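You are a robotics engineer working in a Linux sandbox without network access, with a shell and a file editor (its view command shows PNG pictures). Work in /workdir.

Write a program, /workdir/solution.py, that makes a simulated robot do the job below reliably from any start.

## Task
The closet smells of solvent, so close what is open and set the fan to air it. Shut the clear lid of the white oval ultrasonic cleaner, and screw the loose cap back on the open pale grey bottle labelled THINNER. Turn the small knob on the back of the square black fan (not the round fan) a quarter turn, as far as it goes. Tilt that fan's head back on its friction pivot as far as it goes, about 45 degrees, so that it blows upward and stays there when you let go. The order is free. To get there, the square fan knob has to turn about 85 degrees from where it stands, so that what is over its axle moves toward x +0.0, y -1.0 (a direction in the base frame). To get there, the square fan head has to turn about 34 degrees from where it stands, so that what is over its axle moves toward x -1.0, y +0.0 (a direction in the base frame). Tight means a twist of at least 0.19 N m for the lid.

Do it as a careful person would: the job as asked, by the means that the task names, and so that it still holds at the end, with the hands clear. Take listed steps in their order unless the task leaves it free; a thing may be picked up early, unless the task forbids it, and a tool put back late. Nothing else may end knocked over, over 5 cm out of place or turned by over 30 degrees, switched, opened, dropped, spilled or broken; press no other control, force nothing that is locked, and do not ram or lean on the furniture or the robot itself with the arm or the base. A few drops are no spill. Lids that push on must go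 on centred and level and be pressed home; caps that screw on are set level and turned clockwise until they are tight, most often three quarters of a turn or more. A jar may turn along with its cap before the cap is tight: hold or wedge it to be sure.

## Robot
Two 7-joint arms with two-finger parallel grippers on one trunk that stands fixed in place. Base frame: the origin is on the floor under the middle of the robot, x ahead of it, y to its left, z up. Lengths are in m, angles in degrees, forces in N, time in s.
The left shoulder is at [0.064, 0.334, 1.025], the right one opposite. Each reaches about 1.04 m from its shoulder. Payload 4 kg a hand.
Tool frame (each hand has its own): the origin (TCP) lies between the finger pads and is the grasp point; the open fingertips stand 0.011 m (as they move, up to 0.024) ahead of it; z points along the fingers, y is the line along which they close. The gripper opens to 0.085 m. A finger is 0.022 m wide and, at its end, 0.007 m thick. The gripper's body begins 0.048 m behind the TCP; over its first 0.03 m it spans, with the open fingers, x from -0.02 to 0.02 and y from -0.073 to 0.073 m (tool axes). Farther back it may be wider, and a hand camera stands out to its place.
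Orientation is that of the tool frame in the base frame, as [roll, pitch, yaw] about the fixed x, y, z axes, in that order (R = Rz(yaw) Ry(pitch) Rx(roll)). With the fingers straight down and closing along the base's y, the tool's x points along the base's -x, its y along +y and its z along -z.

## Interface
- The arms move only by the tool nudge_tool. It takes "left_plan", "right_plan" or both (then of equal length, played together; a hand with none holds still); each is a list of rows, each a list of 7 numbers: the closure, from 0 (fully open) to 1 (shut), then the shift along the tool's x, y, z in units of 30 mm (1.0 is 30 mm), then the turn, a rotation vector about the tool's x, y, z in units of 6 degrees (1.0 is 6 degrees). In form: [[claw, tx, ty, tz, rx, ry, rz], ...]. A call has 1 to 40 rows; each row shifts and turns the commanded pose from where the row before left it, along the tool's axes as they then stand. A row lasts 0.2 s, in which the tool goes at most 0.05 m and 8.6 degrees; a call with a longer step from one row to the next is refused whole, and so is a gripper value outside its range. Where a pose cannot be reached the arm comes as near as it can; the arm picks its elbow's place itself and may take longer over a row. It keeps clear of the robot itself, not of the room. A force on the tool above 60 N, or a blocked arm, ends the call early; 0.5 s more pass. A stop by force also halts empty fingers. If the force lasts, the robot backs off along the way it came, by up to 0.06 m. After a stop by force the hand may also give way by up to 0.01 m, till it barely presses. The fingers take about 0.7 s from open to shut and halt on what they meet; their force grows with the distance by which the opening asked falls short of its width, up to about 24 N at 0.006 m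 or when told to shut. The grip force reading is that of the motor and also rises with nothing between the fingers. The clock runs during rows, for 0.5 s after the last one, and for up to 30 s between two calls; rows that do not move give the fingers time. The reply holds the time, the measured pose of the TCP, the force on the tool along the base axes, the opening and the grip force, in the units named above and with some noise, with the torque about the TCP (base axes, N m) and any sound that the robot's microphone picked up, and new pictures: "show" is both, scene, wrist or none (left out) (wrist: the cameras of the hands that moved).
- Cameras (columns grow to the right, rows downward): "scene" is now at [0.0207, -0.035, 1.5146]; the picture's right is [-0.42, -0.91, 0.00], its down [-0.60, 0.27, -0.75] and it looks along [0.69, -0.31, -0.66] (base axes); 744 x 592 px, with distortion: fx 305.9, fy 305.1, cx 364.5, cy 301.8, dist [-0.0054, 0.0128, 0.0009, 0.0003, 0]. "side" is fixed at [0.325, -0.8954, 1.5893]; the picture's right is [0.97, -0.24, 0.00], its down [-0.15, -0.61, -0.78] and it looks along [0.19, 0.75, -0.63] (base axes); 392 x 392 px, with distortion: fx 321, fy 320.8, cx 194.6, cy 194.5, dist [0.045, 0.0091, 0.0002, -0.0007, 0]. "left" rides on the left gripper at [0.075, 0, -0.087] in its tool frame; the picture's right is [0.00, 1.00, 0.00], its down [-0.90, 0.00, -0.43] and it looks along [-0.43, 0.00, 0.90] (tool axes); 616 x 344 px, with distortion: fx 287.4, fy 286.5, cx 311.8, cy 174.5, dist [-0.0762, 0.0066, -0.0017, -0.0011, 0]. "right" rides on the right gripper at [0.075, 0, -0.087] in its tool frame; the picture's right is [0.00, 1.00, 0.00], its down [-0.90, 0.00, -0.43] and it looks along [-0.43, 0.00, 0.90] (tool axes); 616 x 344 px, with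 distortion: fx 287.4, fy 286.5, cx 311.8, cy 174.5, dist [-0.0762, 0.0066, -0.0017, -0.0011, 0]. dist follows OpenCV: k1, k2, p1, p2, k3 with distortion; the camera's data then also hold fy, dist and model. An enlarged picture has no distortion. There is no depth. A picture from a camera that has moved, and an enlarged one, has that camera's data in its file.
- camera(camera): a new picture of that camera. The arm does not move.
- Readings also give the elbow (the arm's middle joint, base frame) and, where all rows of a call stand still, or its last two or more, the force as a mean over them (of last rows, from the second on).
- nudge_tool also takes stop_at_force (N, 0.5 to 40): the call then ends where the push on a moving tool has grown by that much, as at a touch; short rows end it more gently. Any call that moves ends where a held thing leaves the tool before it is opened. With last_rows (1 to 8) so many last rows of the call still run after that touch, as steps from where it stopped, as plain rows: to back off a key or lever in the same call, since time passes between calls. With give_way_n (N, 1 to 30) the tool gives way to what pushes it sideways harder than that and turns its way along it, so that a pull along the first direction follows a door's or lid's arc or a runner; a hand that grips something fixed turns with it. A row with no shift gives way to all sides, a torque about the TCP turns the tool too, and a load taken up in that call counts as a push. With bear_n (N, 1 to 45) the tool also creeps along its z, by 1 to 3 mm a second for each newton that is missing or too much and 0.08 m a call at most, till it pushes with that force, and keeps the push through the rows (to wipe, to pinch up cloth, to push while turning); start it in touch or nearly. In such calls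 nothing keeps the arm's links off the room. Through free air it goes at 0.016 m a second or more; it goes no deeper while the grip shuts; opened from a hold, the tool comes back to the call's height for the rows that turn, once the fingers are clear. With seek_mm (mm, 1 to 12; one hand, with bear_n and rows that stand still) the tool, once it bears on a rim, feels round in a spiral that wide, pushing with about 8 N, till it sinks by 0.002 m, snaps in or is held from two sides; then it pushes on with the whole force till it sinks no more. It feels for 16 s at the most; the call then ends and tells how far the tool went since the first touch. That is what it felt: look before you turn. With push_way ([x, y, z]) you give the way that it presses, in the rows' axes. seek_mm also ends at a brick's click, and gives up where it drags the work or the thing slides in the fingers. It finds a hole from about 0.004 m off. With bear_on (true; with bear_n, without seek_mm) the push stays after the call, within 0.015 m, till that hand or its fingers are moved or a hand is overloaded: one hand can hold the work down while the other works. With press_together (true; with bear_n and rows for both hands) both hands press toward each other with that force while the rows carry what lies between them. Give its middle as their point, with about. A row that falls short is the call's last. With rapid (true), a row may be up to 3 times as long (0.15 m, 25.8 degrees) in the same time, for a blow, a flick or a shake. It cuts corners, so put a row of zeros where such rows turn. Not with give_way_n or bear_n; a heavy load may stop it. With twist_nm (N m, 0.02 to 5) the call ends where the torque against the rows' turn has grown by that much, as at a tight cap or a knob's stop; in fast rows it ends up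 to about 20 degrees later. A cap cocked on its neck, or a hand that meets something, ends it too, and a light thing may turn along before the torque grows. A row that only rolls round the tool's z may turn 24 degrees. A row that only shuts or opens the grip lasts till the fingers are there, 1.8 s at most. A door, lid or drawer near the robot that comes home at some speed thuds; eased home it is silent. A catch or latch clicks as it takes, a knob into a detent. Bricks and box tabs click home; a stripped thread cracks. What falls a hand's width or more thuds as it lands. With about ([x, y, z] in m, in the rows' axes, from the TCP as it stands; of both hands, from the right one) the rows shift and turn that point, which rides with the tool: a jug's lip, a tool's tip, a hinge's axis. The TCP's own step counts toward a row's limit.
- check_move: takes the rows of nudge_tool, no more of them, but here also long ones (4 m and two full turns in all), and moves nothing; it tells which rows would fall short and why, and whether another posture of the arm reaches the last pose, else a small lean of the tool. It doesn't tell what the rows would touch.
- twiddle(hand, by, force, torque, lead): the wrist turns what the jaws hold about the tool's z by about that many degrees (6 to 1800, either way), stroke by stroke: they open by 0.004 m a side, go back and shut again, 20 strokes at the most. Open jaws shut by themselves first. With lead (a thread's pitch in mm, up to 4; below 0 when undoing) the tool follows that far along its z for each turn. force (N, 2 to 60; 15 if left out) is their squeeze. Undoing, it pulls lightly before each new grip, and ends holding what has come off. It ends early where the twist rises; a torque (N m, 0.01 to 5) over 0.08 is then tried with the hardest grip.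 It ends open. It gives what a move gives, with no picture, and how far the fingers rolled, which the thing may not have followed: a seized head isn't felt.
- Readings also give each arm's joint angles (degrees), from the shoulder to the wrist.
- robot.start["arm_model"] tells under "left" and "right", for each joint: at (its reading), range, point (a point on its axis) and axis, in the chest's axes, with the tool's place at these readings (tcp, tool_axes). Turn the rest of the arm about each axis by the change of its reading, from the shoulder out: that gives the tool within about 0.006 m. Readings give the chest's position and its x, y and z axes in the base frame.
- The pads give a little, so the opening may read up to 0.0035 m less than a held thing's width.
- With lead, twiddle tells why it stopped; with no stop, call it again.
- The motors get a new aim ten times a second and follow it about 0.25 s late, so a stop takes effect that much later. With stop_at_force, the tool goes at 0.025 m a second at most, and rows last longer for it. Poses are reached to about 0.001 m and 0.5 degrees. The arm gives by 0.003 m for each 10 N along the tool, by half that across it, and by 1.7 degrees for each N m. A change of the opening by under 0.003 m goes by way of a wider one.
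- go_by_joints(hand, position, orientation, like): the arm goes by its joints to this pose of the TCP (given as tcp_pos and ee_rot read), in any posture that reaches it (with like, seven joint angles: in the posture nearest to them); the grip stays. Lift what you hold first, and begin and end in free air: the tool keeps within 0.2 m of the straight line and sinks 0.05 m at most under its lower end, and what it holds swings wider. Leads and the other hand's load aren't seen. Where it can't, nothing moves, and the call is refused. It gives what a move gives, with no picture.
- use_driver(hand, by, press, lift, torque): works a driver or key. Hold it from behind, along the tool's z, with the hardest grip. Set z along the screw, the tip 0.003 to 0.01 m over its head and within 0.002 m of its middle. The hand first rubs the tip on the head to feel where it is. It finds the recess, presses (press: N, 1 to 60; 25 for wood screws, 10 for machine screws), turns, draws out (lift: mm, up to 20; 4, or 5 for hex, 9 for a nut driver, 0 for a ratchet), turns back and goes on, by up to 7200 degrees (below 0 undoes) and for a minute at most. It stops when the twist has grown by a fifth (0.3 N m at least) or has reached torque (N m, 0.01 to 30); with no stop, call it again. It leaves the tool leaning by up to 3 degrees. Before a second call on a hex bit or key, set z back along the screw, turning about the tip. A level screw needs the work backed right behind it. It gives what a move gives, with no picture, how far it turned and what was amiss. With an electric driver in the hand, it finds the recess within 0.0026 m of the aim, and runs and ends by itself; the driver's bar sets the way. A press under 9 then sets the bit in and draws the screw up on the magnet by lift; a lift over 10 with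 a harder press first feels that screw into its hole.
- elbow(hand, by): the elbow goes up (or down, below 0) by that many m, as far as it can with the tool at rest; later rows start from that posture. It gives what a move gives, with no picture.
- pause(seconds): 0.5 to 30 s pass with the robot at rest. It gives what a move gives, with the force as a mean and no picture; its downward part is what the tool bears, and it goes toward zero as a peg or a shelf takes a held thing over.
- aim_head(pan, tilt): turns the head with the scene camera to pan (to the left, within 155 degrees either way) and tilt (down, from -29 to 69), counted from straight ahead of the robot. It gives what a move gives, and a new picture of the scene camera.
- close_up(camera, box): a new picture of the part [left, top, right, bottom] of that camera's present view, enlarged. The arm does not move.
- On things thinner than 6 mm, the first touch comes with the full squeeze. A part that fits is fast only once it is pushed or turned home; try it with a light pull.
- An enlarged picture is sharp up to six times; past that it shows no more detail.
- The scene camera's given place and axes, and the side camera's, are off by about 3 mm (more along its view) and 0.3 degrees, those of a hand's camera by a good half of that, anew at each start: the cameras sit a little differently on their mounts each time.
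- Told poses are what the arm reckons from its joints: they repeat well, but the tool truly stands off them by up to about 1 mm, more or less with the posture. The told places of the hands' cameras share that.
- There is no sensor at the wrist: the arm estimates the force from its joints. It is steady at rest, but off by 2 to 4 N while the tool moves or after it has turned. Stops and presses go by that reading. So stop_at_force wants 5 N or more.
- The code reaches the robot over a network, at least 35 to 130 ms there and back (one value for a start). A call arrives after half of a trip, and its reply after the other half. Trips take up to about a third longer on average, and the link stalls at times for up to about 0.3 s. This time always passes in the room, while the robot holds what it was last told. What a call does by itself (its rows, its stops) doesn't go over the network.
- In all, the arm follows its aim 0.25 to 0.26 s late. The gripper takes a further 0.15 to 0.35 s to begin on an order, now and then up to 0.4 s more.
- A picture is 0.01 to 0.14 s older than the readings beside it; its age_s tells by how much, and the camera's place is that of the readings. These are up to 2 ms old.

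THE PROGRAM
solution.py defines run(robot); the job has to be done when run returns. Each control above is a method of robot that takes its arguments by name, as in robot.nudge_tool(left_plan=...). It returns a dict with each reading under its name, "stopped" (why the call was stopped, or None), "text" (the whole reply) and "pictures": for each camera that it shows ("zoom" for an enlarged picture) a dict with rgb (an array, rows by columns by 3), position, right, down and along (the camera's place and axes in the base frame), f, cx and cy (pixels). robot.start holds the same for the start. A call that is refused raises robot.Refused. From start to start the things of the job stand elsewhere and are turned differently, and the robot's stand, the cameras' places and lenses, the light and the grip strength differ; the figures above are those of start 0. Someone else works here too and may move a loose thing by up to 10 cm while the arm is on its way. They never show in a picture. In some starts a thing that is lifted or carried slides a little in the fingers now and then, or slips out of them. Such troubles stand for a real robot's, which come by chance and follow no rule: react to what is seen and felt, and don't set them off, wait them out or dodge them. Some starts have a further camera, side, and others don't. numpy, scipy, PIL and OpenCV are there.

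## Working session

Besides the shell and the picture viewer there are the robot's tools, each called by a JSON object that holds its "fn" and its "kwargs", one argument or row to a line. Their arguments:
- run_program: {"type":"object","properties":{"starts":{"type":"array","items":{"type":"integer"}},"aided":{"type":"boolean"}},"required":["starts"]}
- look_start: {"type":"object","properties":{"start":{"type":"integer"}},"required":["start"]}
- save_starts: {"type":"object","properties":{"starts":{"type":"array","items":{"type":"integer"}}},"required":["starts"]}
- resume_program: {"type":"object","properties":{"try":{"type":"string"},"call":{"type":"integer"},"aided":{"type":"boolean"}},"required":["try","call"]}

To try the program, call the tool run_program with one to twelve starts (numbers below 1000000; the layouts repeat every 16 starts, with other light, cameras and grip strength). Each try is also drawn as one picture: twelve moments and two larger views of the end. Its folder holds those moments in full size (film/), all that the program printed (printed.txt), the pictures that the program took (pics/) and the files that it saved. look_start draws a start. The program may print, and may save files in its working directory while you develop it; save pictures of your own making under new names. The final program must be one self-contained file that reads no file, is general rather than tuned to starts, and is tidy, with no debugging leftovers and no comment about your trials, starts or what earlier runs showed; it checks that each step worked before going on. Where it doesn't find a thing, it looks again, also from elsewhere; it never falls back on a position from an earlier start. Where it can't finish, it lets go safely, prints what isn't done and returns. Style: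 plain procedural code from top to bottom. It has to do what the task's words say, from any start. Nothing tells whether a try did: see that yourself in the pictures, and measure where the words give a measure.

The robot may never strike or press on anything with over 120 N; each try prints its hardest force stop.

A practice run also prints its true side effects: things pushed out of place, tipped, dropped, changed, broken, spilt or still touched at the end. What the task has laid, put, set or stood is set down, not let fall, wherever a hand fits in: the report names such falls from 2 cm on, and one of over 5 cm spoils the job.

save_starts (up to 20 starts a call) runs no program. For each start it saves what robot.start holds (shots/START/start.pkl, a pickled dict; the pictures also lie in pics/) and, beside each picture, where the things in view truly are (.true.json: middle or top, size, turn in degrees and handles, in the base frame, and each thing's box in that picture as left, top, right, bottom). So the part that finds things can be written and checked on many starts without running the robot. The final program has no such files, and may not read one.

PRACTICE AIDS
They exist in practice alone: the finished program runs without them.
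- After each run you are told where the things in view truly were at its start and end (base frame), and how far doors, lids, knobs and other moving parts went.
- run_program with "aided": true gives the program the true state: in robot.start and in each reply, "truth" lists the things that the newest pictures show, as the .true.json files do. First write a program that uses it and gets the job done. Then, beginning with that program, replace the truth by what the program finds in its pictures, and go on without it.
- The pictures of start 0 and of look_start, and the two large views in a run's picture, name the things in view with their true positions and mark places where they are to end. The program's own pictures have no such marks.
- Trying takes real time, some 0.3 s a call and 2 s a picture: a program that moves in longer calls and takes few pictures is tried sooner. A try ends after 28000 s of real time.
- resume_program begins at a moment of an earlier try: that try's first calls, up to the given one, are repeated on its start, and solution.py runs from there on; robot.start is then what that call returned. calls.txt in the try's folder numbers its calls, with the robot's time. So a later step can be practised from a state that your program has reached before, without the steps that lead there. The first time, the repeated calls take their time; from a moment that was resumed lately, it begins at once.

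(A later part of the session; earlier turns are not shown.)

{"fn": "run_program", "kwargs": {
  "starts": [8,7,2,33],
  "aided": true
}}

```text
start 8: the program ran to its end; ended at 188 s after 139 calls; force stops 0; side effects: none; picture: runs/011_start8/film.png
truly, at the start (base frame, m): ultrasonic cleaner lid middle [0.818, -0.287, 0.99], turned to 94.0 degrees (shut 0.0, open 100.0); thinner bottle middle [0.465, 0.042, 0.894], turned 6.0 degrees; square fan knob middle [0.437, -0.529, 0.936], turned to 0.0 degrees (shut 0.0, open 90.0); square fan head middle [0.472, -0.57, 0.895], turned to 8.0 degrees (shut -30.0, open 45.0); tapered printer hood middle [0.656, 0.032, 1.104], turned -91.0 degrees; support raft middle [0.64, -0.01, 1.294], turned -90.0 degrees; support raft middle [0.62, 0.075, 1.279], turned -90.0 degrees; parts tray middle [0.65, 0.044, 1.277], turned -91.0 degrees; dust blower middle [0.484, -0.409, 0.832], turned -152.0 degrees; tapered printer clean button middle [0.551, 0.003, 0.849], slid to -0.0 (shut 0.0, open 0.002); lid middle [0.4, 0.06, 0.811], turned -90.0 degrees; parts lifter middle [0.404, -0.376, 0.808], turned -166.0 degrees; nozzle gauge middle [0.608, -0.412, 0.894], turned -62.0 degrees; tapered printer print button middle [0.552, 0.038, 0.849], slid to -0.0 (shut 0.0, open 0.002); square fan middle [0.47, -0.57, 0.853], turned 90.0 degrees; wash jar lid middle [0.622, -0.153, 0.887], turned -90.0 degrees
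truly, at the end (base frame, m): ultrasonic cleaner lid middle [0.818, -0.287, 0.99], turned to 94.0 degrees (shut 0.0, open 100.0); thinner bottle middle [0.467, 0.041, 0.894], turned 37.0 degrees; square fan knob middle [0.414, -0.531, 0.907], turned to 89.5 degrees (shut 0.0, open 90.0); square fan head middle [0.468, -0.571, 0.896], turned to 45.0 degrees (shut -30.0, open 45.0); support raft middle [0.665, 0.402, 1.259], turned -86.0 degrees; nozzle gauge middle [0.608, -0.412, 0.894], turned -62.0 degrees; drying tray middle [0.675, 0.476, 1.235], turned -90.0 degrees; lid middle [0.467, 0.041, 0.982], turned -170.0 degrees; support raft middle [0.65, 0.515, 1.248], turned -86.0 degrees; wrapped screen middle [0.545, 0.465, 0.883], turned -89.0 degrees; printed collar middle [0.446, 0.257, 0.814], turned 10.0 degrees; printed collar middle [0.417, 0.27, 0.809], turned 110.0 degrees; printed turret middle [0.404, 0.243, 0.816], turned -90.0 degrees; wash jar lid middle [0.618, -0.302, 0.887], turned -90.0 degrees; wrapped steel tray middle [0.536, 0.47, 0.866], turned -90.0 degrees; air pump power button middle [0.654, -0.448, 0.891], slid to -0.0 (shut 0.0, open 0.002)
truly, parts that move: ultrasonic cleaner lid turns from 0 (shut) to 100 (open) degrees: 94 at the start, 94 to 94 on the way, 94 at the end; square fan knob turns from 0 (shut) to 90 (open) degrees: 0 at the start, 0 to 89.9 on the way, 89.5 at the end; square fan head turns from -30 (shut) to 45 (open) degrees: 8 at the start, 3.5 to 45 on the way, 45 at the end; tapered printer clean button slides from 0 (shut) to 2 (open) mm: -0 at the start, -0 to -0 on the way, -0 at the end; tapered printer print button slides from 0 (shut) to 2 (open) mm: -0 at the start, -0 to -0 on the way, -0 at the end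; air pump power button slides from 0 (shut) to 2 (open) mm: -0 at the start, -0 to -0 on the way, -0 at the end; tapered printer power button slides from 0 (shut) to 2 (open) mm: -0 at the start, -0 to -0 on the way, -0 at the end; black tweezers leg turns from 0 (shut) to 2 (open) degrees: -0 at the start, -0 to -0 on the way, -0 at the end
quare fan knob {'centre': [0.436, -0.53, 0.938], 'now': 89.5}
   TRUE square fan {'centre': [0.467, -0.57, 0.853], 'yaw': 92.0, 'tilt': 0}
   TRUE square fan head {'centre': [0.469, -0.57, 0.895], 'now': 3.5}
move t 167.6 p [0.4999, -0.3998, 1.2009] r [179.8, 0.0, 0.1] F [-3.2, 4.5, -4.5] M [-1.36, -0.8, 0.62] w 0.0853 0.2 q [-35.7, 27.5, -55.8, 52.0, 24.1, 110.0, -8.1] stop None []
move t 170.8 p [0.4497, -0.5704, 1.0324] r [171.7, -0.2, 91.9] F [-2.2, 1.9, -3.9] M [-0.72, -0.54, 0.23] w 0.0853 0.0 q [-80.9, 42.1, -86.2, 88.2, 42.3, 80.5, 86.8] stop None []
   TRUE square fan {'centre': [0.467, -0.57, 0.853], 'yaw': 92.0, 'tilt': 0}
move t 172.6 p [0.4603, -0.5701, 0.957] r [172.2, 0.1, 91.7] F [-2.9, 2.0, -1.9] M [-0.84, -0.53, 0.5] w 0.0853 0.2 q [-77.7, 46.9, -80.6, 95.4, 48.4, 71.7, 81.6] stop None []
grip 0.0 t 174.5 p [0.4601, -0.5701, 0.9575] r [172.2, 0.1, 91.8] F [-0.3, 4.1, -1.1] M [-1.3, -0.46, 0.41] w 0.0439 23.9 q [-77.8, 46.9, -80.7, 95.4, 48.3, 71.8, 81.7] stop None []
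tilt 24 t 176.2 p [0.4438, -0.5707, 0.9533] r [155.8, 0.1, 91.4] F [-0.4, 2.8, 2.9] M [-0.83, -0.62, 0.44] w 0.0439 23.4 q [-95.7, 46.9, -88.6, 112.1, 54.0, 50.2, 79.3] stop None []
tilt 36 t 177.8 p [0.4327, -0.5714, 0.9474] r [143.7, 0.2, 91.6] F [-2.1, 1.8, 4.7] M [-1.1, -0.81, 0.38] w 0.0439 23.8 q [-106.6, 49.4, -89.9, 122.9, 63.0, 33.5, 76.4] stop None []
tilt 44 t 179.1 p [0.4257, -0.5714, 0.9417] r [135.5, -0.1, 92.0] F [0.0, 1.8, 4.3] M [-0.95, -0.88, 0.28] w 0.0439 23.6 q [-112.2, 51.7, -86.9, 129.1, 73.5, 21.2, 72.2] stop None []
tilt 48 t 180.3 p [0.4225, -0.5713, 0.9403] r [132.9, 0.0, 91.8] F [-4.0, -0.1, 16.2] M [-1.03, -0.47, 0.15] w 0.0439 23.9 q [-113.7, 50.9, -84.1, 131.2, 78.6, 15.3, 69.0] stop None []
grip 0.085 t 183.3 p [0.4223, -0.571, 0.9403] r [133.3, 0.0, 91.8] F [-1.2, 2.0, -2.3] M [-0.9, -0.61, 0.27] w 0.0853 0.1 q [-113.7, 50.9, -84.7, 131.0, 77.6, 16.3, 69.6] stop None []
move t 185.8 p [0.4159, -0.5724, 1.0334] r [159.6, -0.3, 91.7] F [-2.2, 2.5, -2.4] M [-0.74, -0.73, 0.17] w 0.0853 0.0 q [-100.7, 43.0, -98.8, 102.5, 43.1, 66.4, 87.3] stop None []
move t 188.0 p [0.4999, -0.3995, 1.1999] r [-180.0, -0.1, 90.0] F [-1.4, 1.5, -3.8] M [-0.82, -0.32, 0.34] w 0.0853 0.1 q [-40.2, 33.4, -74.9, 51.9, 35.4, 113.8, 74.1] stop None []
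   TRUE square fan knob {'centre': [0.414, -0.531, 0.907], 'now': 89.5}
   TRUE square fan {'centre': [0.467, -0.571, 0.853], 'yaw': 92.0, 'tilt': 0}
   TRUE square fan head {'centre': [0.468, -0.571, 0.896], 'now': 45.0}

start 7: the program ran to its end; ended at 159 s after 114 calls; force stops 0; side effects: none; picture: runs/011_start7/film.png
truly, at the start (base frame, m): ultrasonic cleaner lid middle [0.918, -0.287, 0.99], turned to 94.0 degrees (shut 0.0, open 100.0); thinner bottle middle [0.563, 0.007, 0.894], turned -78.0 degrees; square fan knob middle [0.537, -0.529, 0.936], turned to 0.0 degrees (shut 0.0, open 90.0); square fan head middle [0.572, -0.57, 0.895], turned to 8.0 degrees (shut -30.0, open 45.0); support raft middle [0.72, 0.075, 1.279], turned -90.0 degrees; tapered printer hood middle [0.756, 0.032, 1.104], turned -91.0 degrees; parts tray middle [0.75, 0.044, 1.277], turned -91.0 degrees; lid middle [0.5, 0.06, 0.811], turned -90.0 degrees; tapered printer print button middle [0.652, 0.038, 0.849], slid to -0.0 (shut 0.0, open 0.002); tapered printer power button middle [0.653, 0.073, 0.849], slid to -0.0 (shut 0.0, open 0.002); nozzle case middle [0.55, 0.108, 0.808], turned -102.0 degrees; wash jar lid middle [0.722, -0.153, 0.887], turned -90.0 degrees; tapered printer middle [0.756, 0.032, 1.015], turned -91.0 degrees; printed paddle middle [0.618, 0.137, 0.808], turned -102.0 degrees; plastic scraper middle [0.53, -0.209, 0.808], turned -148.0 degrees; printed collar middle [0.51, 0.207, 0.812], turned 60.0 degrees
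truly, at the end (base frame, m): ultrasonic cleaner lid middle [0.918, -0.287, 0.99], turned to 94.0 degrees (shut 0.0, open 100.0); thinner bottle middle [0.564, 0.007, 0.894], turned -79.0 degrees; square fan knob middle [0.516, -0.529, 0.907], turned to 90.0 degrees (shut 0.0, open 90.0); square fan head middle [0.57, -0.568, 0.896], turned to 45.0 degrees (shut -30.0, open 45.0); square fan rotor middle [0.568, -0.569, 0.895], turned to 249442.7 degrees (shut 0.0, open 360.0); printed turret middle [0.504, 0.243, 0.816], turned -90.0 degrees; printed collar middle [0.517, 0.27, 0.809], turned 110.0 degrees; nozzle gauge middle [0.708, -0.412, 0.894], turned -62.0 degrees; printed collar middle [0.491, 0.22, 0.808], turned 160.0 degrees; printed collar middle [0.546, 0.257, 0.814], turned 10.0 degrees; printed collar middle [0.51, 0.207, 0.812], turned 60.0 degrees; dust blower middle [0.584, -0.409, 0.832], turned -152.0 degrees; printed turret middle [0.539, 0.218, 0.818], turned -40.0 degrees; parts dish middle [0.528, 0.235, 0.808], turned -90.0 degrees; support raft middle [0.765, 0.402, 1.259], turned -86.0 degrees; wash jar lid middle [0.718, -0.302, 0.887], turned -90.0 degrees
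truly, parts that move: ultrasonic cleaner lid turns from 0 (shut) to 100 (open) degrees: 94 at the start, 94 to 94 on the way, 94 at the end; square fan knob turns from 0 (shut) to 90 (open) degrees: 0 at the start, 0 to 90 on the way, 90 at the end; square fan head turns from -30 (shut) to 45 (open) degrees: 8 at the start, 5.1 to 45 on the way, 45 at the end; tapered printer print button slides from 0 (shut) to 2 (open) mm: -0 at the start, -0 to -0 on the way, -0 at the end; tapered printer power button slides from 0 (shut) to 2 (open) mm: -0 at the start, -0 to -0 on the way, -0 at the end; tapered printer clean button slides from 0 (shut) to 2 (open) mm: -0 at the start, -0 to -0 on the way, -0 at the end; black tweezers leg turns from 0 (shut) to 2 (open) degrees: -0 at the start, -0 to -0 on the way, -0 at the end; airbrush trigger slides from 0 (shut) to 3 (open) mm: -0 at the start, -0 to -0 on the way, -0 at the end
 square fan knob {'centre': [0.537, -0.528, 0.937], 'now': 90.0}
   TRUE square fan {'centre': [0.569, -0.569, 0.853], 'yaw': 92.0, 'tilt': 0}
   TRUE square fan head {'centre': [0.571, -0.569, 0.895], 'now': 5.1}
move t 137.9 p [0.4996, -0.3995, 1.1997] r [179.4, 0.1, 0.0] F [0.5, -1.6, -0.9] M [0.12, 0.11, -0.26] w 0.0853 0.1 q [18.5, 23.2, 50.5, 54.9, -18.1, 108.7, 23.6] stop None []
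move t 141.7 p [0.5522, -0.5667, 1.0331] r [172.0, -0.5, 91.7] F [-0.3, -1.1, 0.0] M [0.15, -0.11, -0.07] w 0.0853 0.1 q [-11.3, 29.7, 29.5, 72.6, -20.1, 75.6, 132.5] stop None []
   TRUE square fan {'centre': [0.569, -0.569, 0.853], 'yaw': 92.0, 'tilt': 0}
move t 143.5 p [0.5623, -0.5697, 0.9559] r [172.0, 0.1, 91.8] F [-1.7, -1.9, 1.3] M [0.22, -0.26, 0.08] w 0.0853 0.1 q [-11.0, 34.1, 28.6, 80.1, -22.6, 64.2, 135.2] stop None []
grip 0.0 t 145.5 p [0.5624, -0.5698, 0.9571] r [171.9, 0.1, 91.8] F [-1.4, -1.7, 2.8] M [0.22, -0.28, 0.04] w 0.0441 36.3 q [-11.0, 34.0, 28.6, 80.0, -22.5, 64.2, 135.2] stop None []
tilt 24 t 147.3 p [0.5464, -0.5694, 0.9528] r [155.9, 0.1, 92.1] F [1.7, -0.4, 2.2] M [0.05, -0.15, 0.13] w 0.0441 35.3 q [-19.5, 24.7, 20.9, 99.8, -35.7, 43.0, 152.8] stop None []
tilt 36 t 148.9 p [0.5336, -0.5702, 0.9473] r [144.0, 0.1, 91.8] F [1.1, -1.7, 3.9] M [-0.1, -0.16, 0.03] w 0.0441 35.6 q [-42.4, 21.8, -2.9, 112.3, -53.0, 27.8, 175.8] stop None []
tilt 44 t 150.6 p [0.5268, -0.5705, 0.9417] r [135.7, 0.5, 91.4] F [-1.6, 0.1, 8.3] M [-0.2, -0.19, 0.09] w 0.0441 35.0 q [-81.2, 32.6, -51.3, 119.3, -42.7, 5.8, 175.6] stop None []
tilt 48 t 151.8 p [0.5233, -0.5707, 0.9407] r [133.3, 0.3, 91.6] F [-2.7, -1.4, 13.1] M [-0.43, 0.33, -0.06] w 0.0441 35.7 q [-86.7, 37.0, -58.3, 121.2, -39.8, 1.3, 176.0] stop None []
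grip 0.085 t 154.0 p [0.5228, -0.5705, 0.9406] r [133.4, 0.3, 91.5] F [0.0, -1.6, -0.2] M [0.02, -0.18, 0.04] w 0.0853 0.0 q [-86.7, 36.8, -58.2, 121.3, -39.7, 1.4, 175.7] stop None []
move t 156.6 p [0.5201, -0.5726, 1.0338] r [159.2, -1.2, 91.9] F [-0.6, -0.1, 0.2] M [0.03, -0.09, -0.14] w 0.0853 0.1 q [-55.0, 20.9, -27.0, 89.5, -3.3, 54.7, 124.1] stop None []
move t 158.6 p [0.4994, -0.3995, 1.199] r [179.9, 0.4, 90.0] F [-0.7, -2.7, 0.4] M [0.33, 0.0, -0.1] w 0.0853 0.1 q [-23.7, 21.8, -27.1, 53.4, 10.6, 106.6, 91.4] stop None []
   TRUE square fan knob {'centre': [0.516, -0.529, 0.907], 'now': 90.0}
   TRUE square fan {'centre': [0.568, -0.569, 0.853], 'yaw': 92.0, 'tilt': 0}
   TRUE square fan head {'centre': [0.57, -0.568, 0.896], 'now': 45.0}

start 2: the program ran to its end; ended at 163 s after 118 calls; force stops 0; side effects: none; picture: runs/011_start2/film.png
truly, at the start (base frame, m): ultrasonic cleaner lid middle [0.869, -0.287, 0.99], turned to 94.0 degrees (shut 0.0, open 100.0); thinner bottle middle [0.545, 0.026, 0.894], turned -56.0 degrees; square fan knob middle [0.487, -0.529, 0.936], turned to 0.0 degrees (shut 0.0, open 90.0); square fan head middle [0.522, -0.57, 0.895], turned to 8.0 degrees (shut -30.0, open 45.0); tapered printer hood middle [0.706, 0.032, 1.104], turned -91.0 degrees; support raft middle [0.67, 0.075, 1.279], turned -90.0 degrees; support raft middle [0.69, -0.01, 1.294], turned -90.0 degrees; parts tray middle [0.7, 0.044, 1.277], turned -91.0 degrees; tapered printer clean button middle [0.601, 0.003, 0.849], slid to -0.0 (shut 0.0, open 0.002); tapered printer print button middle [0.602, 0.038, 0.849], slid to -0.0 (shut 0.0, open 0.002); lid middle [0.45, 0.06, 0.811], turned -90.0 degrees; tapered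 printer power button middle [0.603, 0.073, 0.849], slid to -0.0 (shut 0.0, open 0.002); wash jar lid middle [0.672, -0.153, 0.887], turned -90.0 degrees; tapered printer middle [0.706, 0.032, 1.015], turned -91.0 degrees; nozzle case middle [0.5, 0.108, 0.808], turned -102.0 degrees; drill bit card middle [0.805, -0.14, 1.304], turned -90.0 degrees
truly, at the end (base frame, m): ultrasonic cleaner lid middle [0.869, -0.287, 0.99], turned to 94.0 degrees (shut 0.0, open 100.0); thinner bottle middle [0.543, 0.025, 0.894], turned -54.0 degrees; square fan knob middle [0.467, -0.528, 0.907], turned to 90.0 degrees (shut 0.0, open 90.0); square fan head middle [0.52, -0.569, 0.896], turned to 45.0 degrees (shut -30.0, open 45.0); nozzle gauge middle [0.658, -0.412, 0.894], turned -62.0 degrees; support raft middle [0.715, 0.402, 1.259], turned -86.0 degrees; square fan rotor middle [0.519, -0.569, 0.895], turned to 237698.9 degrees (shut 0.0, open 360.0); printed turret middle [0.454, 0.243, 0.816], turned -90.0 degrees; printed collar middle [0.467, 0.27, 0.809], turned 110.0 degrees; printed collar middle [0.496, 0.257, 0.814], turned 10.0 degrees; printed collar middle [0.441, 0.22, 0.808], turned 160.0 degrees; wrapped screen middle [0.595, 0.465, 0.883], turned -89.0 degrees; printed collar middle [0.46, 0.207, 0.812], turned 60.0 degrees; printed turret middle [0.489, 0.218, 0.818], turned -40.0 degrees; wash jar lid middle [0.668, -0.302, 0.887], turned -90.0 degrees; parts dish middle [0.478, 0.235, 0.808], turned -90.0 degrees
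truly, parts that move: ultrasonic cleaner lid turns from 0 (shut) to 100 (open) degrees: 94 at the start, 94 to 94 on the way, 94 at the end; square fan knob turns from 0 (shut) to 90 (open) degrees: 0 at the start, 0 to 90 on the way, 90 at the end; square fan head turns from -30 (shut) to 45 (open) degrees: 8 at the start, 6.2 to 45 on the way, 45 at the end; tapered printer clean button slides from 0 (shut) to 2 (open) mm: -0 at the start, -0 to -0 on the way, -0 at the end; tapered printer print button slides from 0 (shut) to 2 (open) mm: -0 at the start, -0 to -0 on the way, -0 at the end; tapered printer power button slides from 0 (shut) to 2 (open) mm: -0 at the start, -0 to -0 on the way, -0 at the end; black tweezers leg turns from 0 (shut) to 2 (open) degrees: -0 at the start, -0 to -0 on the way, -0 at the end; yellow tweezers leg turns from 0 (shut) to 2 (open) degrees: -0 at the start, -0 to -0 on the way, -0 at the end
entre': [0.486, -0.528, 0.937], 'now': 90.0}
   TRUE square fan {'centre': [0.518, -0.569, 0.853], 'yaw': 90.0, 'tilt': 0}
   TRUE square fan head {'centre': [0.52, -0.569, 0.895], 'now': 6.2}
move t 143.7 p [0.5002, -0.3986, 1.1983] r [179.6, -0.1, -0.3] F [-2.4, 5.9, -3.4] M [-0.89, -0.76, -0.32] w 0.0853 0.0 q [16.5, 22.3, 46.1, 55.3, -16.4, 107.8, 21.8] stop None []
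move t 146.8 p [0.5002, -0.5697, 1.0335] r [171.8, -0.4, 90.7] F [-2.4, 4.8, -2.5] M [-0.71, -0.67, -0.27] w 0.0853 0.0 q [-13.1, 23.2, 27.9, 82.2, -17.0, 71.5, 133.8] stop None []
   TRUE square fan {'centre': [0.518, -0.569, 0.853], 'yaw': 90.0, 'tilt': 0}
move t 148.6 p [0.5118, -0.5685, 0.9572] r [172.1, 0.0, 90.5] F [-1.7, 3.2, -2.4] M [-0.49, -0.5, -0.34] w 0.0853 0.1 q [-13.7, 27.9, 25.5, 89.5, -18.9, 59.8, 135.3] stop None []
grip 0.0 t 150.5 p [0.5119, -0.5685, 0.9577] r [172.1, 0.1, 90.5] F [-1.8, 3.0, -2.6] M [-0.51, -0.66, -0.39] w 0.0441 20.8 q [-13.7, 27.8, 25.5, 89.5, -18.9, 59.8, 135.3] stop None []
tilt 24 t 152.3 p [0.4945, -0.5696, 0.9534] r [155.7, 0.4, 90.5] F [0.5, 3.0, 0.8] M [-0.6, -0.67, -0.44] w 0.0441 20.8 q [-24.4, 19.1, 17.9, 108.1, -34.5, 39.4, 155.3] stop None []
tilt 36 t 154.2 p [0.4834, -0.5695, 0.9472] r [144.1, 0.1, 90.6] F [1.1, 3.6, 3.7] M [-0.48, -0.63, -0.68] w 0.0441 20.5 q [-61.7, 19.0, -20.8, 118.7, -47.9, 23.8, 175.3] stop None []
tilt 44 t 155.8 p [0.4761, -0.5697, 0.9411] r [135.7, 0.3, 90.4] F [-0.7, 4.2, 6.8] M [-0.83, -0.69, -0.75] w 0.0441 20.9 q [-94.1, 32.7, -60.4, 125.6, -36.7, 4.3, 173.1] stop None []
tilt 48 t 156.9 p [0.4735, -0.5699, 0.94] r [132.8, -0.1, 90.7] F [-1.6, 2.2, 12.8] M [-0.64, -0.38, -0.49] w 0.0441 20.5 q [-98.6, 37.9, -65.8, 127.5, -35.3, 0.2, 175.2] stop None []
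grip 0.085 t 159.2 p [0.4733, -0.5686, 0.9403] r [133.1, -0.1, 90.8] F [-0.4, 4.5, -2.1] M [-0.57, -0.45, -0.66] w 0.0853 0.1 q [-98.5, 37.5, -65.7, 127.5, -35.2, 0.5, 174.9] stop None []
move t 161.2 p [0.4669, -0.5705, 1.0322] r [159.3, -0.8, 90.4] F [-0.9, 3.8, -2.0] M [-0.55, -0.35, -0.34] w 0.0853 0.1 q [-69.4, 16.5, -38.4, 97.5, -2.4, 52.5, 125.1] stop None []
move t 163.2 p [0.5004, -0.3993, 1.1988] r [180.0, 0.4, 89.9] F [-2.2, 4.0, -2.6] M [-0.68, -0.59, -0.25] w 0.0853 0.1 q [-28.8, 23.6, -38.0, 52.8, 15.4, 107.6, 87.9] stop None []
   TRUE square fan knob {'centre': [0.467, -0.528, 0.907], 'now': 90.0}
   TRUE square fan {'centre': [0.519, -0.569, 0.853], 'yaw': 91.0, 'tilt': 0}
   TRUE square fan head {'centre': [0.52, -0.569, 0.896], 'now': 45.0}

start 33: the program crashed; ended at 27 s after 5 calls; force stops 0; side effects: none; picture: runs/011_start33/film.png
truly, at the start (base frame, m): ultrasonic cleaner lid middle [0.869, -0.237, 0.99], turned to 94.0 degrees (shut 0.0, open 100.0); thinner bottle middle [0.522, 0.078, 0.894], turned -102.0 degrees; square fan knob middle [0.487, -0.479, 0.936], turned to 0.0 degrees (shut 0.0, open 90.0); square fan head middle [0.522, -0.52, 0.895], turned to 8.0 degrees (shut -30.0, open 45.0); support raft middle [0.715, 0.452, 1.259], turned -86.0 degrees; drying tray middle [0.725, 0.526, 1.235], turned -90.0 degrees; wrapped screen middle [0.595, 0.515, 0.883], turned -89.0 degrees; wrapped steel tray middle [0.586, 0.52, 0.866], turned -90.0 degrees; steel tray middle [0.575, 0.515, 0.85], turned -89.0 degrees; wrapped deep tray middle [0.548, 0.504, 0.827], turned -85.0 degrees; printed collar middle [0.467, 0.32, 0.809], turned 110.0 degrees; wrapped shallow tray middle [0.518, 0.5, 0.807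], turned -88.0 degrees; printed turret middle [0.454, 0.293, 0.816], turned -90.0 degrees; printed collar middle [0.496, 0.307, 0.814], turned 10.0 degrees; square printer hood middle [0.772, 0.524, 1.087], turned -90.0 degrees; printed collar middle [0.441, 0.27, 0.808], turned 160.0 degrees
truly, at the end (base frame, m): ultrasonic cleaner lid middle [0.869, -0.237, 0.99], turned to 94.0 degrees (shut 0.0, open 100.0); thinner bottle middle [0.522, 0.078, 0.894], turned -102.0 degrees; square fan knob middle [0.487, -0.479, 0.936], turned to 0.0 degrees (shut 0.0, open 90.0); square fan head middle [0.522, -0.52, 0.895], turned to 8.0 degrees (shut -30.0, open 45.0); square fan rotor middle [0.52, -0.52, 0.895], turned to -0.0 degrees (shut 0.0, open 360.0); printed turret middle [0.454, 0.293, 0.816], turned -90.0 degrees; nozzle gauge middle [0.658, -0.362, 0.894], turned -62.0 degrees; printed collar middle [0.467, 0.32, 0.809], turned 110.0 degrees; printed collar middle [0.441, 0.27, 0.808], turned 160.0 degrees; printed collar middle [0.496, 0.307, 0.814], turned 10.0 degrees; printed collar middle [0.46, 0.257, 0.812], turned 60.0 degrees; printed turret middle [0.489, 0.268, 0.818], turned -40.0 degrees; parts dish middle [0.478, 0.285, 0.808], turned -90.0 degrees; support raft middle [0.67, 0.125, 1.279], turned -90.0 degrees; support raft middle [0.715, 0.452, 1.259], turned -86.0 degrees; air pump power button middle [0.704, -0.398, 0.891], slid to -0.0 (shut 0.0, open 0.002)
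truly, parts that move: ultrasonic cleaner lid turns from 0 (shut) to 100 (open) degrees: 94 at the start, 94 to 94 on the way, 94 at the end; square fan knob turns from 0 (shut) to 90 (open) degrees: 0 at the start, 0 to 0 on the way, 0 at the end; square fan head turns from -30 (shut) to 45 (open) degrees: 8 at the start, 8 to 8 on the way, 8 at the end; air pump power button slides from 0 (shut) to 2 (open) mm: -0 at the start, -0 to -0 on the way, -0 at the end; square fan rotor turns from 0 (shut) to 360 (open) degrees: -0 at the start, -0 to -0 on the way, -0 at the end
like [  1.   4.  -0.  84.  -0.  93. 134.]
joints t 15.3 p [0.4001, 0.3204, 1.15] r [179.8, -0.2, -135.1] F [-0.2, 0.6, 1.4] M [-0.21, -0.21, -0.13] w 0.0851 0.1 q [6.5, 3.6, 5.6, 83.7, -0.4, 93.0, 134.2] stop None []
like [-8.  7. -0. 74. -0. 99.  8.]
joints t 24.0 p [0.4197, -0.38, 1.1796] r [179.8, -0.1, -0.1] F [3.8, -4.8, 3.7] M [0.82, 0.55, 0.59] w 0.0851 0.0 q [-6.1, 7.0, 2.2, 74.5, -0.1, 98.4, 8.2] stop None []
move t 25.2 p [0.5004, -0.4001, 1.2001] r [180.0, 0.3, -0.1] F [0.7, -4.7, 4.7] M [0.87, 0.24, 0.56] w 0.0851 0.1 q [-7.3, 20.3, 3.3, 53.0, -1.1, 107.0, 10.0] stop None []
Traceback (most recent call last):
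  File "solution.py", line 233, in run
    cap(robot)
    ~~~^^^^^^^
  File "solution.py", line 169, in cap
    c=T('lid');b=T('thinner bottle')
  File "solution.py", line 101, in T
    def T(n,k='centre'): return np.array(S['T'][n][k])
                                         ~~~~~~^^^
KeyError: 'lid'
```

```bash
cd /workdir; ls runs
```

```text
002_start1
004_start1
005_start10
006_start0
007_start0
008_start0
009_start0
010_start0
011_start2
011_start33
011_start7
011_start8
```

```bash
cd /workdir; ls; ls dev runs; cat dev/lib0.py; cat dev/e6.py
```

```text
dev
pics
runs
shots
solution.py
start0
dev:
a.png
b.png
c.png
e1.py
e2.py
e3.py
e4.py
e5.py
e6.py
kin.py
lib0.py
m0.png
m1.png
m2.png
m3.png
mean.png
mont.py
reach2.py
reach_knob.py
tab.py

runs:
002_start1
004_start1
005_start10
006_start0
007_start0
008_start0
009_start0
010_start0
011_start2
011_start33
011_start7
011_start8
import numpy as np, cv2, pickle
from scipy.spatial.transform import Rotation as Ro
np.set_printoptions(precision=4,suppress=True,linewidth=200)
S={}
def call(robot,name,**k):
    r=getattr(robot,name)(**k)
    if 'left_tcp_pos' in r: S['r']=r
    if r.get('truth'):
        for t in r['truth']: S.setdefault('T',{})[t['name']]=t
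    return r
def pose(h):
    r=S['r'];return np.array(r[h+'_tcp_pos']),Ro.from_euler('xyz',r[h+'_ee_rot'],degrees=True).as_matrix()
def frame(z,x):
    z=np.array(z,float);z/=np.linalg.norm(z);x=np.array(x,float);x=x-z*(x@z);x/=np.linalg.norm(x)
    return np.c_[x,np.cross(z,x),z]
def rot(a,d): return Ro.from_rotvec(np.array(a,float)/np.linalg.norm(a)*np.radians(d)).as_matrix()
KEYS=('time_s','left_','right_','chest','head pan','right joints allow','left joints allow','stopped in')
def log(tag,h,r=None):
    r=r or S['r']
    extra=[l for l in r['text'].split('\n') if not l.startswith(KEYS)]
    print(tag,'t',r['time_s'],'p',r[h+'_tcp_pos'],'r',r[h+'_ee_rot'],'F',r[h+'_contact_force'],'M',r[h+'_torque'],'w',r[h+'_gripper_width'],r[h+'_gripper_force'],'q',r[h+'_joint angles'],'stop',r['stopped'],extra)
def rows(h,way,claw,step=0.04,turn=8):
    p,R=pose(h);out=[]
    for p1,R1 in way:
        p1=np.array(p1,float)
        rv=Ro.from_matrix(R.T@R1).as_rotvec()
        n=int(max(1,np.ceil(np.linalg.norm(p1-p)/step),np.ceil(np.degrees(np.linalg.norm(rv))/turn)))
        for i in range(n):
            Ri=R@Ro.from_rotvec(rv*i/n).as_matrix()
            out.append([claw,*(Ri.T@(p1-p)/n/0.03),*(np.degrees(rv)/n/6)])
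        p,R=p1,R1
    return [[float(v) for v in r] for r in out]
def move(robot,h,way,claw=None,step=0.04,turn=8,tag='',still=0,**k):
    if claw is None: claw=S.get(h,0)
    S[h]=claw
    rs=rows(h,way,claw,step,turn)+[[claw,0,0,0,0,0,0]]*still
    for i in range(0,len(rs),40):
        r=call(robot,'nudge_tool',**{h+'_plan':rs[i:i+40]},**k)
        if r['stopped']: break
    log(tag or 'move',h)
    return r
def grip(robot,h,w,n=2,**k):
    S[h]=float(np.clip(1-w/0.085,0,1))
    r=call(robot,'nudge_tool',**{h+'_plan':[[S[h],0,0,0,0,0,0]]*n},**k)
    log(f'grip {w}',h);return r
def joints(robot,h,p,R,like=None):
    k={} if like is None else {'like':[float(v) for v in like]}
    r=call(robot,'go_by_joints',hand=h,position=[float(v) for v in p],orientation=[float(v) for v in Ro.from_matrix(R).as_euler('xyz',degrees=True)],**k)
    log('joints',h);return r
def proj(p,X):
    d=np.array(X)-p['position']
    return p['cx']+p['f']*(d@p['right'])/(d@p['along']), p['cy']+p['f']*(d@p['down'])/(d@p['along'])
def look(robot,cam):
    r=call(robot,'camera',camera=cam);S['pic'+cam]=r['pictures'][cam];return S['pic'+cam]
def zoom(robot,cam,X,half):
    p=S['pic'+cam];u,v=proj(p,X);H,W=p['rgb'].shape[:2]
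    h=half*p['f']/((np.array(X)-p['position'])@p['along']);w=h*W/H
    u=np.clip(u,w,W-w);v=np.clip(v,h,H-h)
    return call(robot,'close_up',camera=cam,box=[int(u-w),int(v-h),int(u+w),int(v+h)])['pictures']['zoom']
def begin(robot):
    S['r']=robot.start
    S['T']={t['name']:t for t in robot.start.get('truth',[])}
    for c,p in robot.start.get('pictures',{}).items(): S['pic'+c]=p
def tr(*names):
    for n in names: print('   TRUE',S['T'].get(n))
DOWN=frame([0,0,-1],[-1,0,0])
X,Y,Z=np.eye(3)
def brief(*names):
    for n in names:
        t=S['T'].get(n)
        if t: print('   TRUE',n,{k:t[k] for k in ('centre','now','yaw','tilt') if k in t})
FAR=frame([0,0,-1],[1,0,0])
from scipy.optimize import least_squares
def fk(hand,q):
    m=S['model'][hand];R=np.eye(3);t=np.zeros(3);pts=[];CH=np.array(S['r']['chest position'])
    for i in range(7):
        p=np.array(m['point'][i]);pts.append(R@p+t+CH)
        Ri=rot(m['axis'][i],q[i]-m['at'][i])
        t=t+R@(p-Ri@p);R=R@Ri
    return R@np.array(m['tcp'])+t+CH, R@np.array(m['tool_axes']).T, np.array(pts)
def posture(hand,p,R):
    best=None
    for q7 in (-120,0,120):
        def f(q):
            P,Q,_=fk(hand,q)
            return np.r_[(P-p)*100,Ro.from_matrix(Q@R.T).as_rotvec()*30,0.01*q[2]]
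        lo,hi=np.array(S['model'][hand]['range']).T
        r=least_squares(f,[0,20,0,80,0,80,q7],bounds=(lo,hi))
        if best is None or r.cost<best.cost: best=r
    return best.x
def goto(robot,h,p,R):
    q=posture(h,np.array(p),R);print('like',q.round(0))
    return joints(robot,h,p,R,q)
_begin=begin
def begin(robot):
    _begin(robot);S['model']=robot.start.get('arm_model')
def down(a): return frame(-Z,[np.cos(np.radians(a)),np.sin(np.radians(a)),0])
def lean(az,l):
    d=np.array([np.cos(np.radians(az)),np.sin(np.radians(az)),0])
    return frame(-Z*np.cos(np.radians(l))-d*np.sin(np.radians(l)),d)
def T(n,k='centre'): return np.array(S['T'][n][k])
def fan(robot):
    R=lean(0,-22)
    for i in range(2):
        C=T('square fan head','pivot')
        move(robot,'right',[(C+[-0.085,0,0.165],R)],claw=0)
        look(robot,'right');zoom(robot,'right',C,0.075);brief('square fan')
        if np.linalg.norm(C-T('square fan head','pivot'))<0.01: break
    ax=T('square fan knob','axis');ax/=np.linalg.norm(ax);P=T('square fan knob','pivot');a=T('square fan head','axis')
    up=np.cross(ax,-a)
    R0=frame(ax*np.cos(np.radians(84))-up*np.sin(np.radians(84)),ax)
    G=P-ax*0.0145
    def at(roll,back=0,out=0):
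        R=rot(ax,roll)@R0
        return G-R[:,2]*(0.012+back)-ax*out,R
    move(robot,'right',[at(-20,0.07,0.01),at(-58,0.04,0.01),at(-58,0,0.01)],claw=0.55)
    move(robot,'right',[at(-58)],step=0.004)
    grip(robot,'right',0.016,n=1)
    move(robot,'right',[at(t) for t in range(-53,43,5)],tag='knob')
    grip(robot,'right',0.04,n=1)
    move(robot,'right',[at(42,0,0.012),at(42,0.05,0.012),(C+[-0.085,0,0.165],R)])
    grip(robot,'right',0.085,n=1)
    zoom(robot,'right',C,0.075);brief('square fan knob','square fan','square fan head')
    move(robot,'right',[(PARK,FAR)])
    zoom(robot,'scene',P,0.04)
    C=T('square fan head','pivot');a=T('square fan head','axis')
    def hd(t,d=0.062):
        R=rot(a,t)@frame(-Z,-a)
        return C-R[:,2]*d+R[:,1]*0.002,R
    move(robot,'right',[hd(8,0.14)],claw=0)
    look(robot,'right');brief('square fan')
    move(robot,'right',[hd(8)],step=0.015)
    grip(robot,'right',0.0,n=1)
    for t0,t1 in [(8,24),(24,36),(36,44),(44,48)]:
        r=move(robot,'right',[hd(t) for t in range(t0+4,t1+1,4)],still=2,tag=f'tilt {t1}')
        C=C+Z*np.clip((r['right_contact_force'][2]-4)*0.0002,-0.001,0.003)
    grip(robot,'right',0.085,n=1)
    move(robot,'right',[hd(46,0.11),hd(20,0.15)])
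    look(robot,'right')
    move(robot,'right',[(PARK,frame(-Z,Y))])
    zoom(robot,'scene',C,0.12);brief('square fan knob','square fan','square fan head')
def lid(robot):
    H=T('ultrasonic cleaner lid','pivot')
    def tool(p): return frame([np.cos(np.radians(p)),0,-np.sin(np.radians(p))],Y)
    move(robot,'right',[(H+[-0.22,-0.05,0.19],tool(50))],claw=0)
    look(robot,'right')
    def cage(t,L=0.142,p=45,off=0):
        R=tool(p)
        return H+L*np.array([-np.cos(np.radians(t)),0,np.sin(np.radians(t))])+R[:,2]*0.0-R[:,1]*off,R
    move(robot,'right',[(cage(91,0.2)[0]-X*0.06,tool(45)),cage(91,0.19,off=0.008)],claw=1-0.06/0.085)
    move(robot,'right',[cage(91,off=0.008)],step=0.01)
    look(robot,'right');zoom(robot,'scene',H+Z*0.07,0.15);brief('ultrasonic cleaner lid')
    move(robot,'right',[cage(t) for t in (85,78,70)],step=0.01)
    grip(robot,'right',0.025,n=1)
    look(robot,'right');brief('ultrasonic cleaner lid')
    move(robot,'right',[cage(t) for t in (64,58,52,46,40,34,28,22,16,12,9)])
    look(robot,'right');zoom(robot,'scene',H+Z*0.0,0.15);brief('ultrasonic cleaner lid')
    p,R=cage(9)
    move(robot,'right',[(p-X*0.025-Z*0.003,R)],step=0.003)
    look(robot,'right');brief('ultrasonic cleaner lid')
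    move(robot,'right',[(p-X*0.04+Z*0.02,R),(H+[-0.22,-0.05,0.19],tool(50))])
    look(robot,'right');brief('ultrasonic cleaner lid')
    move(robot,'right',[(PARK,FAR)],claw=0)
    zoom(robot,'scene',H,0.17);brief('ultrasonic cleaner lid')
def cap(robot):
    S['picscene']=call(robot,'aim_head',pan=8,tilt=50)['pictures']['scene']
    zoom(robot,'scene',[0.5,0.06,0.85],0.22)
    for i in range(3):
        c=T('lid');b=T('thinner bottle')
        az=np.clip(np.degrees(np.arctan2(*(c-b)[1::-1]))%360,140,250)
        R=lean(az,25)
        G=np.array([c[0],c[1],0.8165])-R[:,2]*0.012
        move(robot,'left',[(G-R[:,2]*0.2,R)],claw=0.3)
        look(robot,'left');brief('lid','thinner bottle')
        if np.linalg.norm(c-T('lid'))+np.linalg.norm(b-T('thinner bottle'))>0.003: print('MOVED at 0.2');continue
        move(robot,'left',[(G-R[:,2]*0.05,R)])
        look(robot,'left');zoom(robot,'left',c,0.03);brief('lid','thinner bottle')
        if np.linalg.norm(c-T('lid'))+np.linalg.norm(b-T('thinner bottle'))>0.003: print('MOVED at 0.05');continue
        break
    move(robot,'left',[(G,R)],step=0.01)
    grip(robot,'left',0,n=1)
    zoom(robot,'left',c,0.03);brief('lid','thinner bottle')
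    p,R=pose('left');off=R.T@(T('lid')-p)
    R1=lean(175,25)
    def over(z,R=R1): return np.array([b[0],b[1],z])-R@off,R
    r=move(robot,'left',[(G-R[:,2]*0.02,R),(G-R[:,2]*0.02+Z*0.2,R),over(1.035)],step=0.03)
    look(robot,'left');zoom(robot,'left',[b[0],b[1],1.005],0.045);brief('lid','thinner bottle')
    if r['stopped'] or r['left_gripper_width']<0.02:
        print('LOST');move(robot,'left',[(LPARK,down(225))],claw=0);zoom(robot,'scene',[0.5,0.06,0.85],0.22);brief('lid','thinner bottle');return
    b=T('thinner bottle');p,R=pose('left');print('off',off,R.T@(T('lid')-p));off=R.T@(T('lid')-p)
    move(robot,'left',[over(1.035),over(1.007)],step=0.01)
    look(robot,'left');zoom(robot,'left',[b[0],b[1],0.992],0.035);brief('lid','thinner bottle')
    move(robot,'left',[over(1.004),over(0.978)],stop_at_force=6,step=0.002,tag='seat')
    zoom(robot,'left',pose('left')[0]-Z*0.02,0.035);brief('lid','thinner bottle')
    grip(robot,'left',0.055,n=1)
    def on(az,up=0):
        R=lean(az,10)
        return np.array([b[0],b[1],0.987+up])-R[:,2]*0.012,R
    move(robot,'left',[on(195,0.03)],step=0.01)
    az,pi=np.radians([55,15])
    z=np.array([np.cos(az)*np.cos(pi),np.sin(az)*np.cos(pi),-np.sin(pi)]);H=frame(z,Z)
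    B=np.array([b[0],b[1],0.875])
    move(robot,'right',[(np.array([0.50,-0.25,1.02]),frame([1,1,-1.4],Z)),(B+[0.0,-0.16,0.07],H),(B+[-0.02,-0.09,0.025],H)],claw=0)
    look(robot,'right');brief('lid','thinner bottle')
    move(robot,'right',[(B-z*0.04,H),(B-z*0.003,H)],step=0.012)
    grip(robot,'right',0,n=1)
    look(robot,'left');zoom(robot,'left',[b[0],b[1],0.985],0.035);brief('lid','thinner bottle')
    b=T('thinner bottle')
    move(robot,'left',[on(195)],step=0.01)
    tw=0;dz=0
    for k in range(10):
        r=grip(robot,'left',0,n=1);m0=r['right_torque'][2]
        for a0,a1 in ([(195,150)] if k<4 else [(195,180),(180,165),(165,150)]):
            r=move(robot,'left',[on(a,dz) for a in np.arange(a0-7.5,a1-1,-7.5)],bear_n=4,push_way=[float(v) for v in on(0)[1].T@-Z],tag=f'stroke {k}')
            dz=pose('left')[0][2]-on(a1)[0][2]
            tw=m0-r['right_torque'][2];print('twist',round(tw,2))
            if tw>0.27: break
        r=grip(robot,'left',0.040,n=1);print('released',round(m0-r['right_torque'][2],2))
        if tw>0.27: break
        move(robot,'left',[on(195,dz)])
    move(robot,'left',[on(170,0.03)],step=0.015,claw=0.3)
    look(robot,'left');zoom(robot,'left',[b[0],b[1],0.985],0.035);brief('lid','thinner bottle')
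    grip(robot,'right',0.085,n=1)
    move(robot,'right',[(B-z*0.04,H),(B+[-0.02,-0.09,0.025],H),(B+[0.0,-0.16,0.07],H)],step=0.02)
    move(robot,'left',[(LPARK,down(225))])
    zoom(robot,'scene',[0.5,0.06,0.85],0.22);brief('lid','thinner bottle')
PARK=np.array([0.50,-0.40,1.2]);LPARK=np.array([0.40,0.32,1.15])
def run(robot):
    begin(robot)
    goto(robot,'left',LPARK,down(225))
    goto(robot,'right',[0.42,-0.38,1.18],FAR)
    move(robot,'right',[(PARK,FAR)])
    cap(robot)
    move(robot,'right',[(np.array([0.50,-0.25,1.02]),frame([1,1,-1.4],Z)),(PARK,FAR)])
    S['picscene']=call(robot,'aim_head',pan=-30,tilt=42)['pictures']['scene']
    zoom(robot,'scene',[0.52,-0.54,0.88],0.25);zoom(robot,'scene',T('square fan head','pivot'),0.12);zoom(robot,'scene',T('square fan knob'),0.04)
    zoom(robot,'scene',[0.84,-0.26,0.94],0.27)
    lid(robot)
    fan(robot)
```

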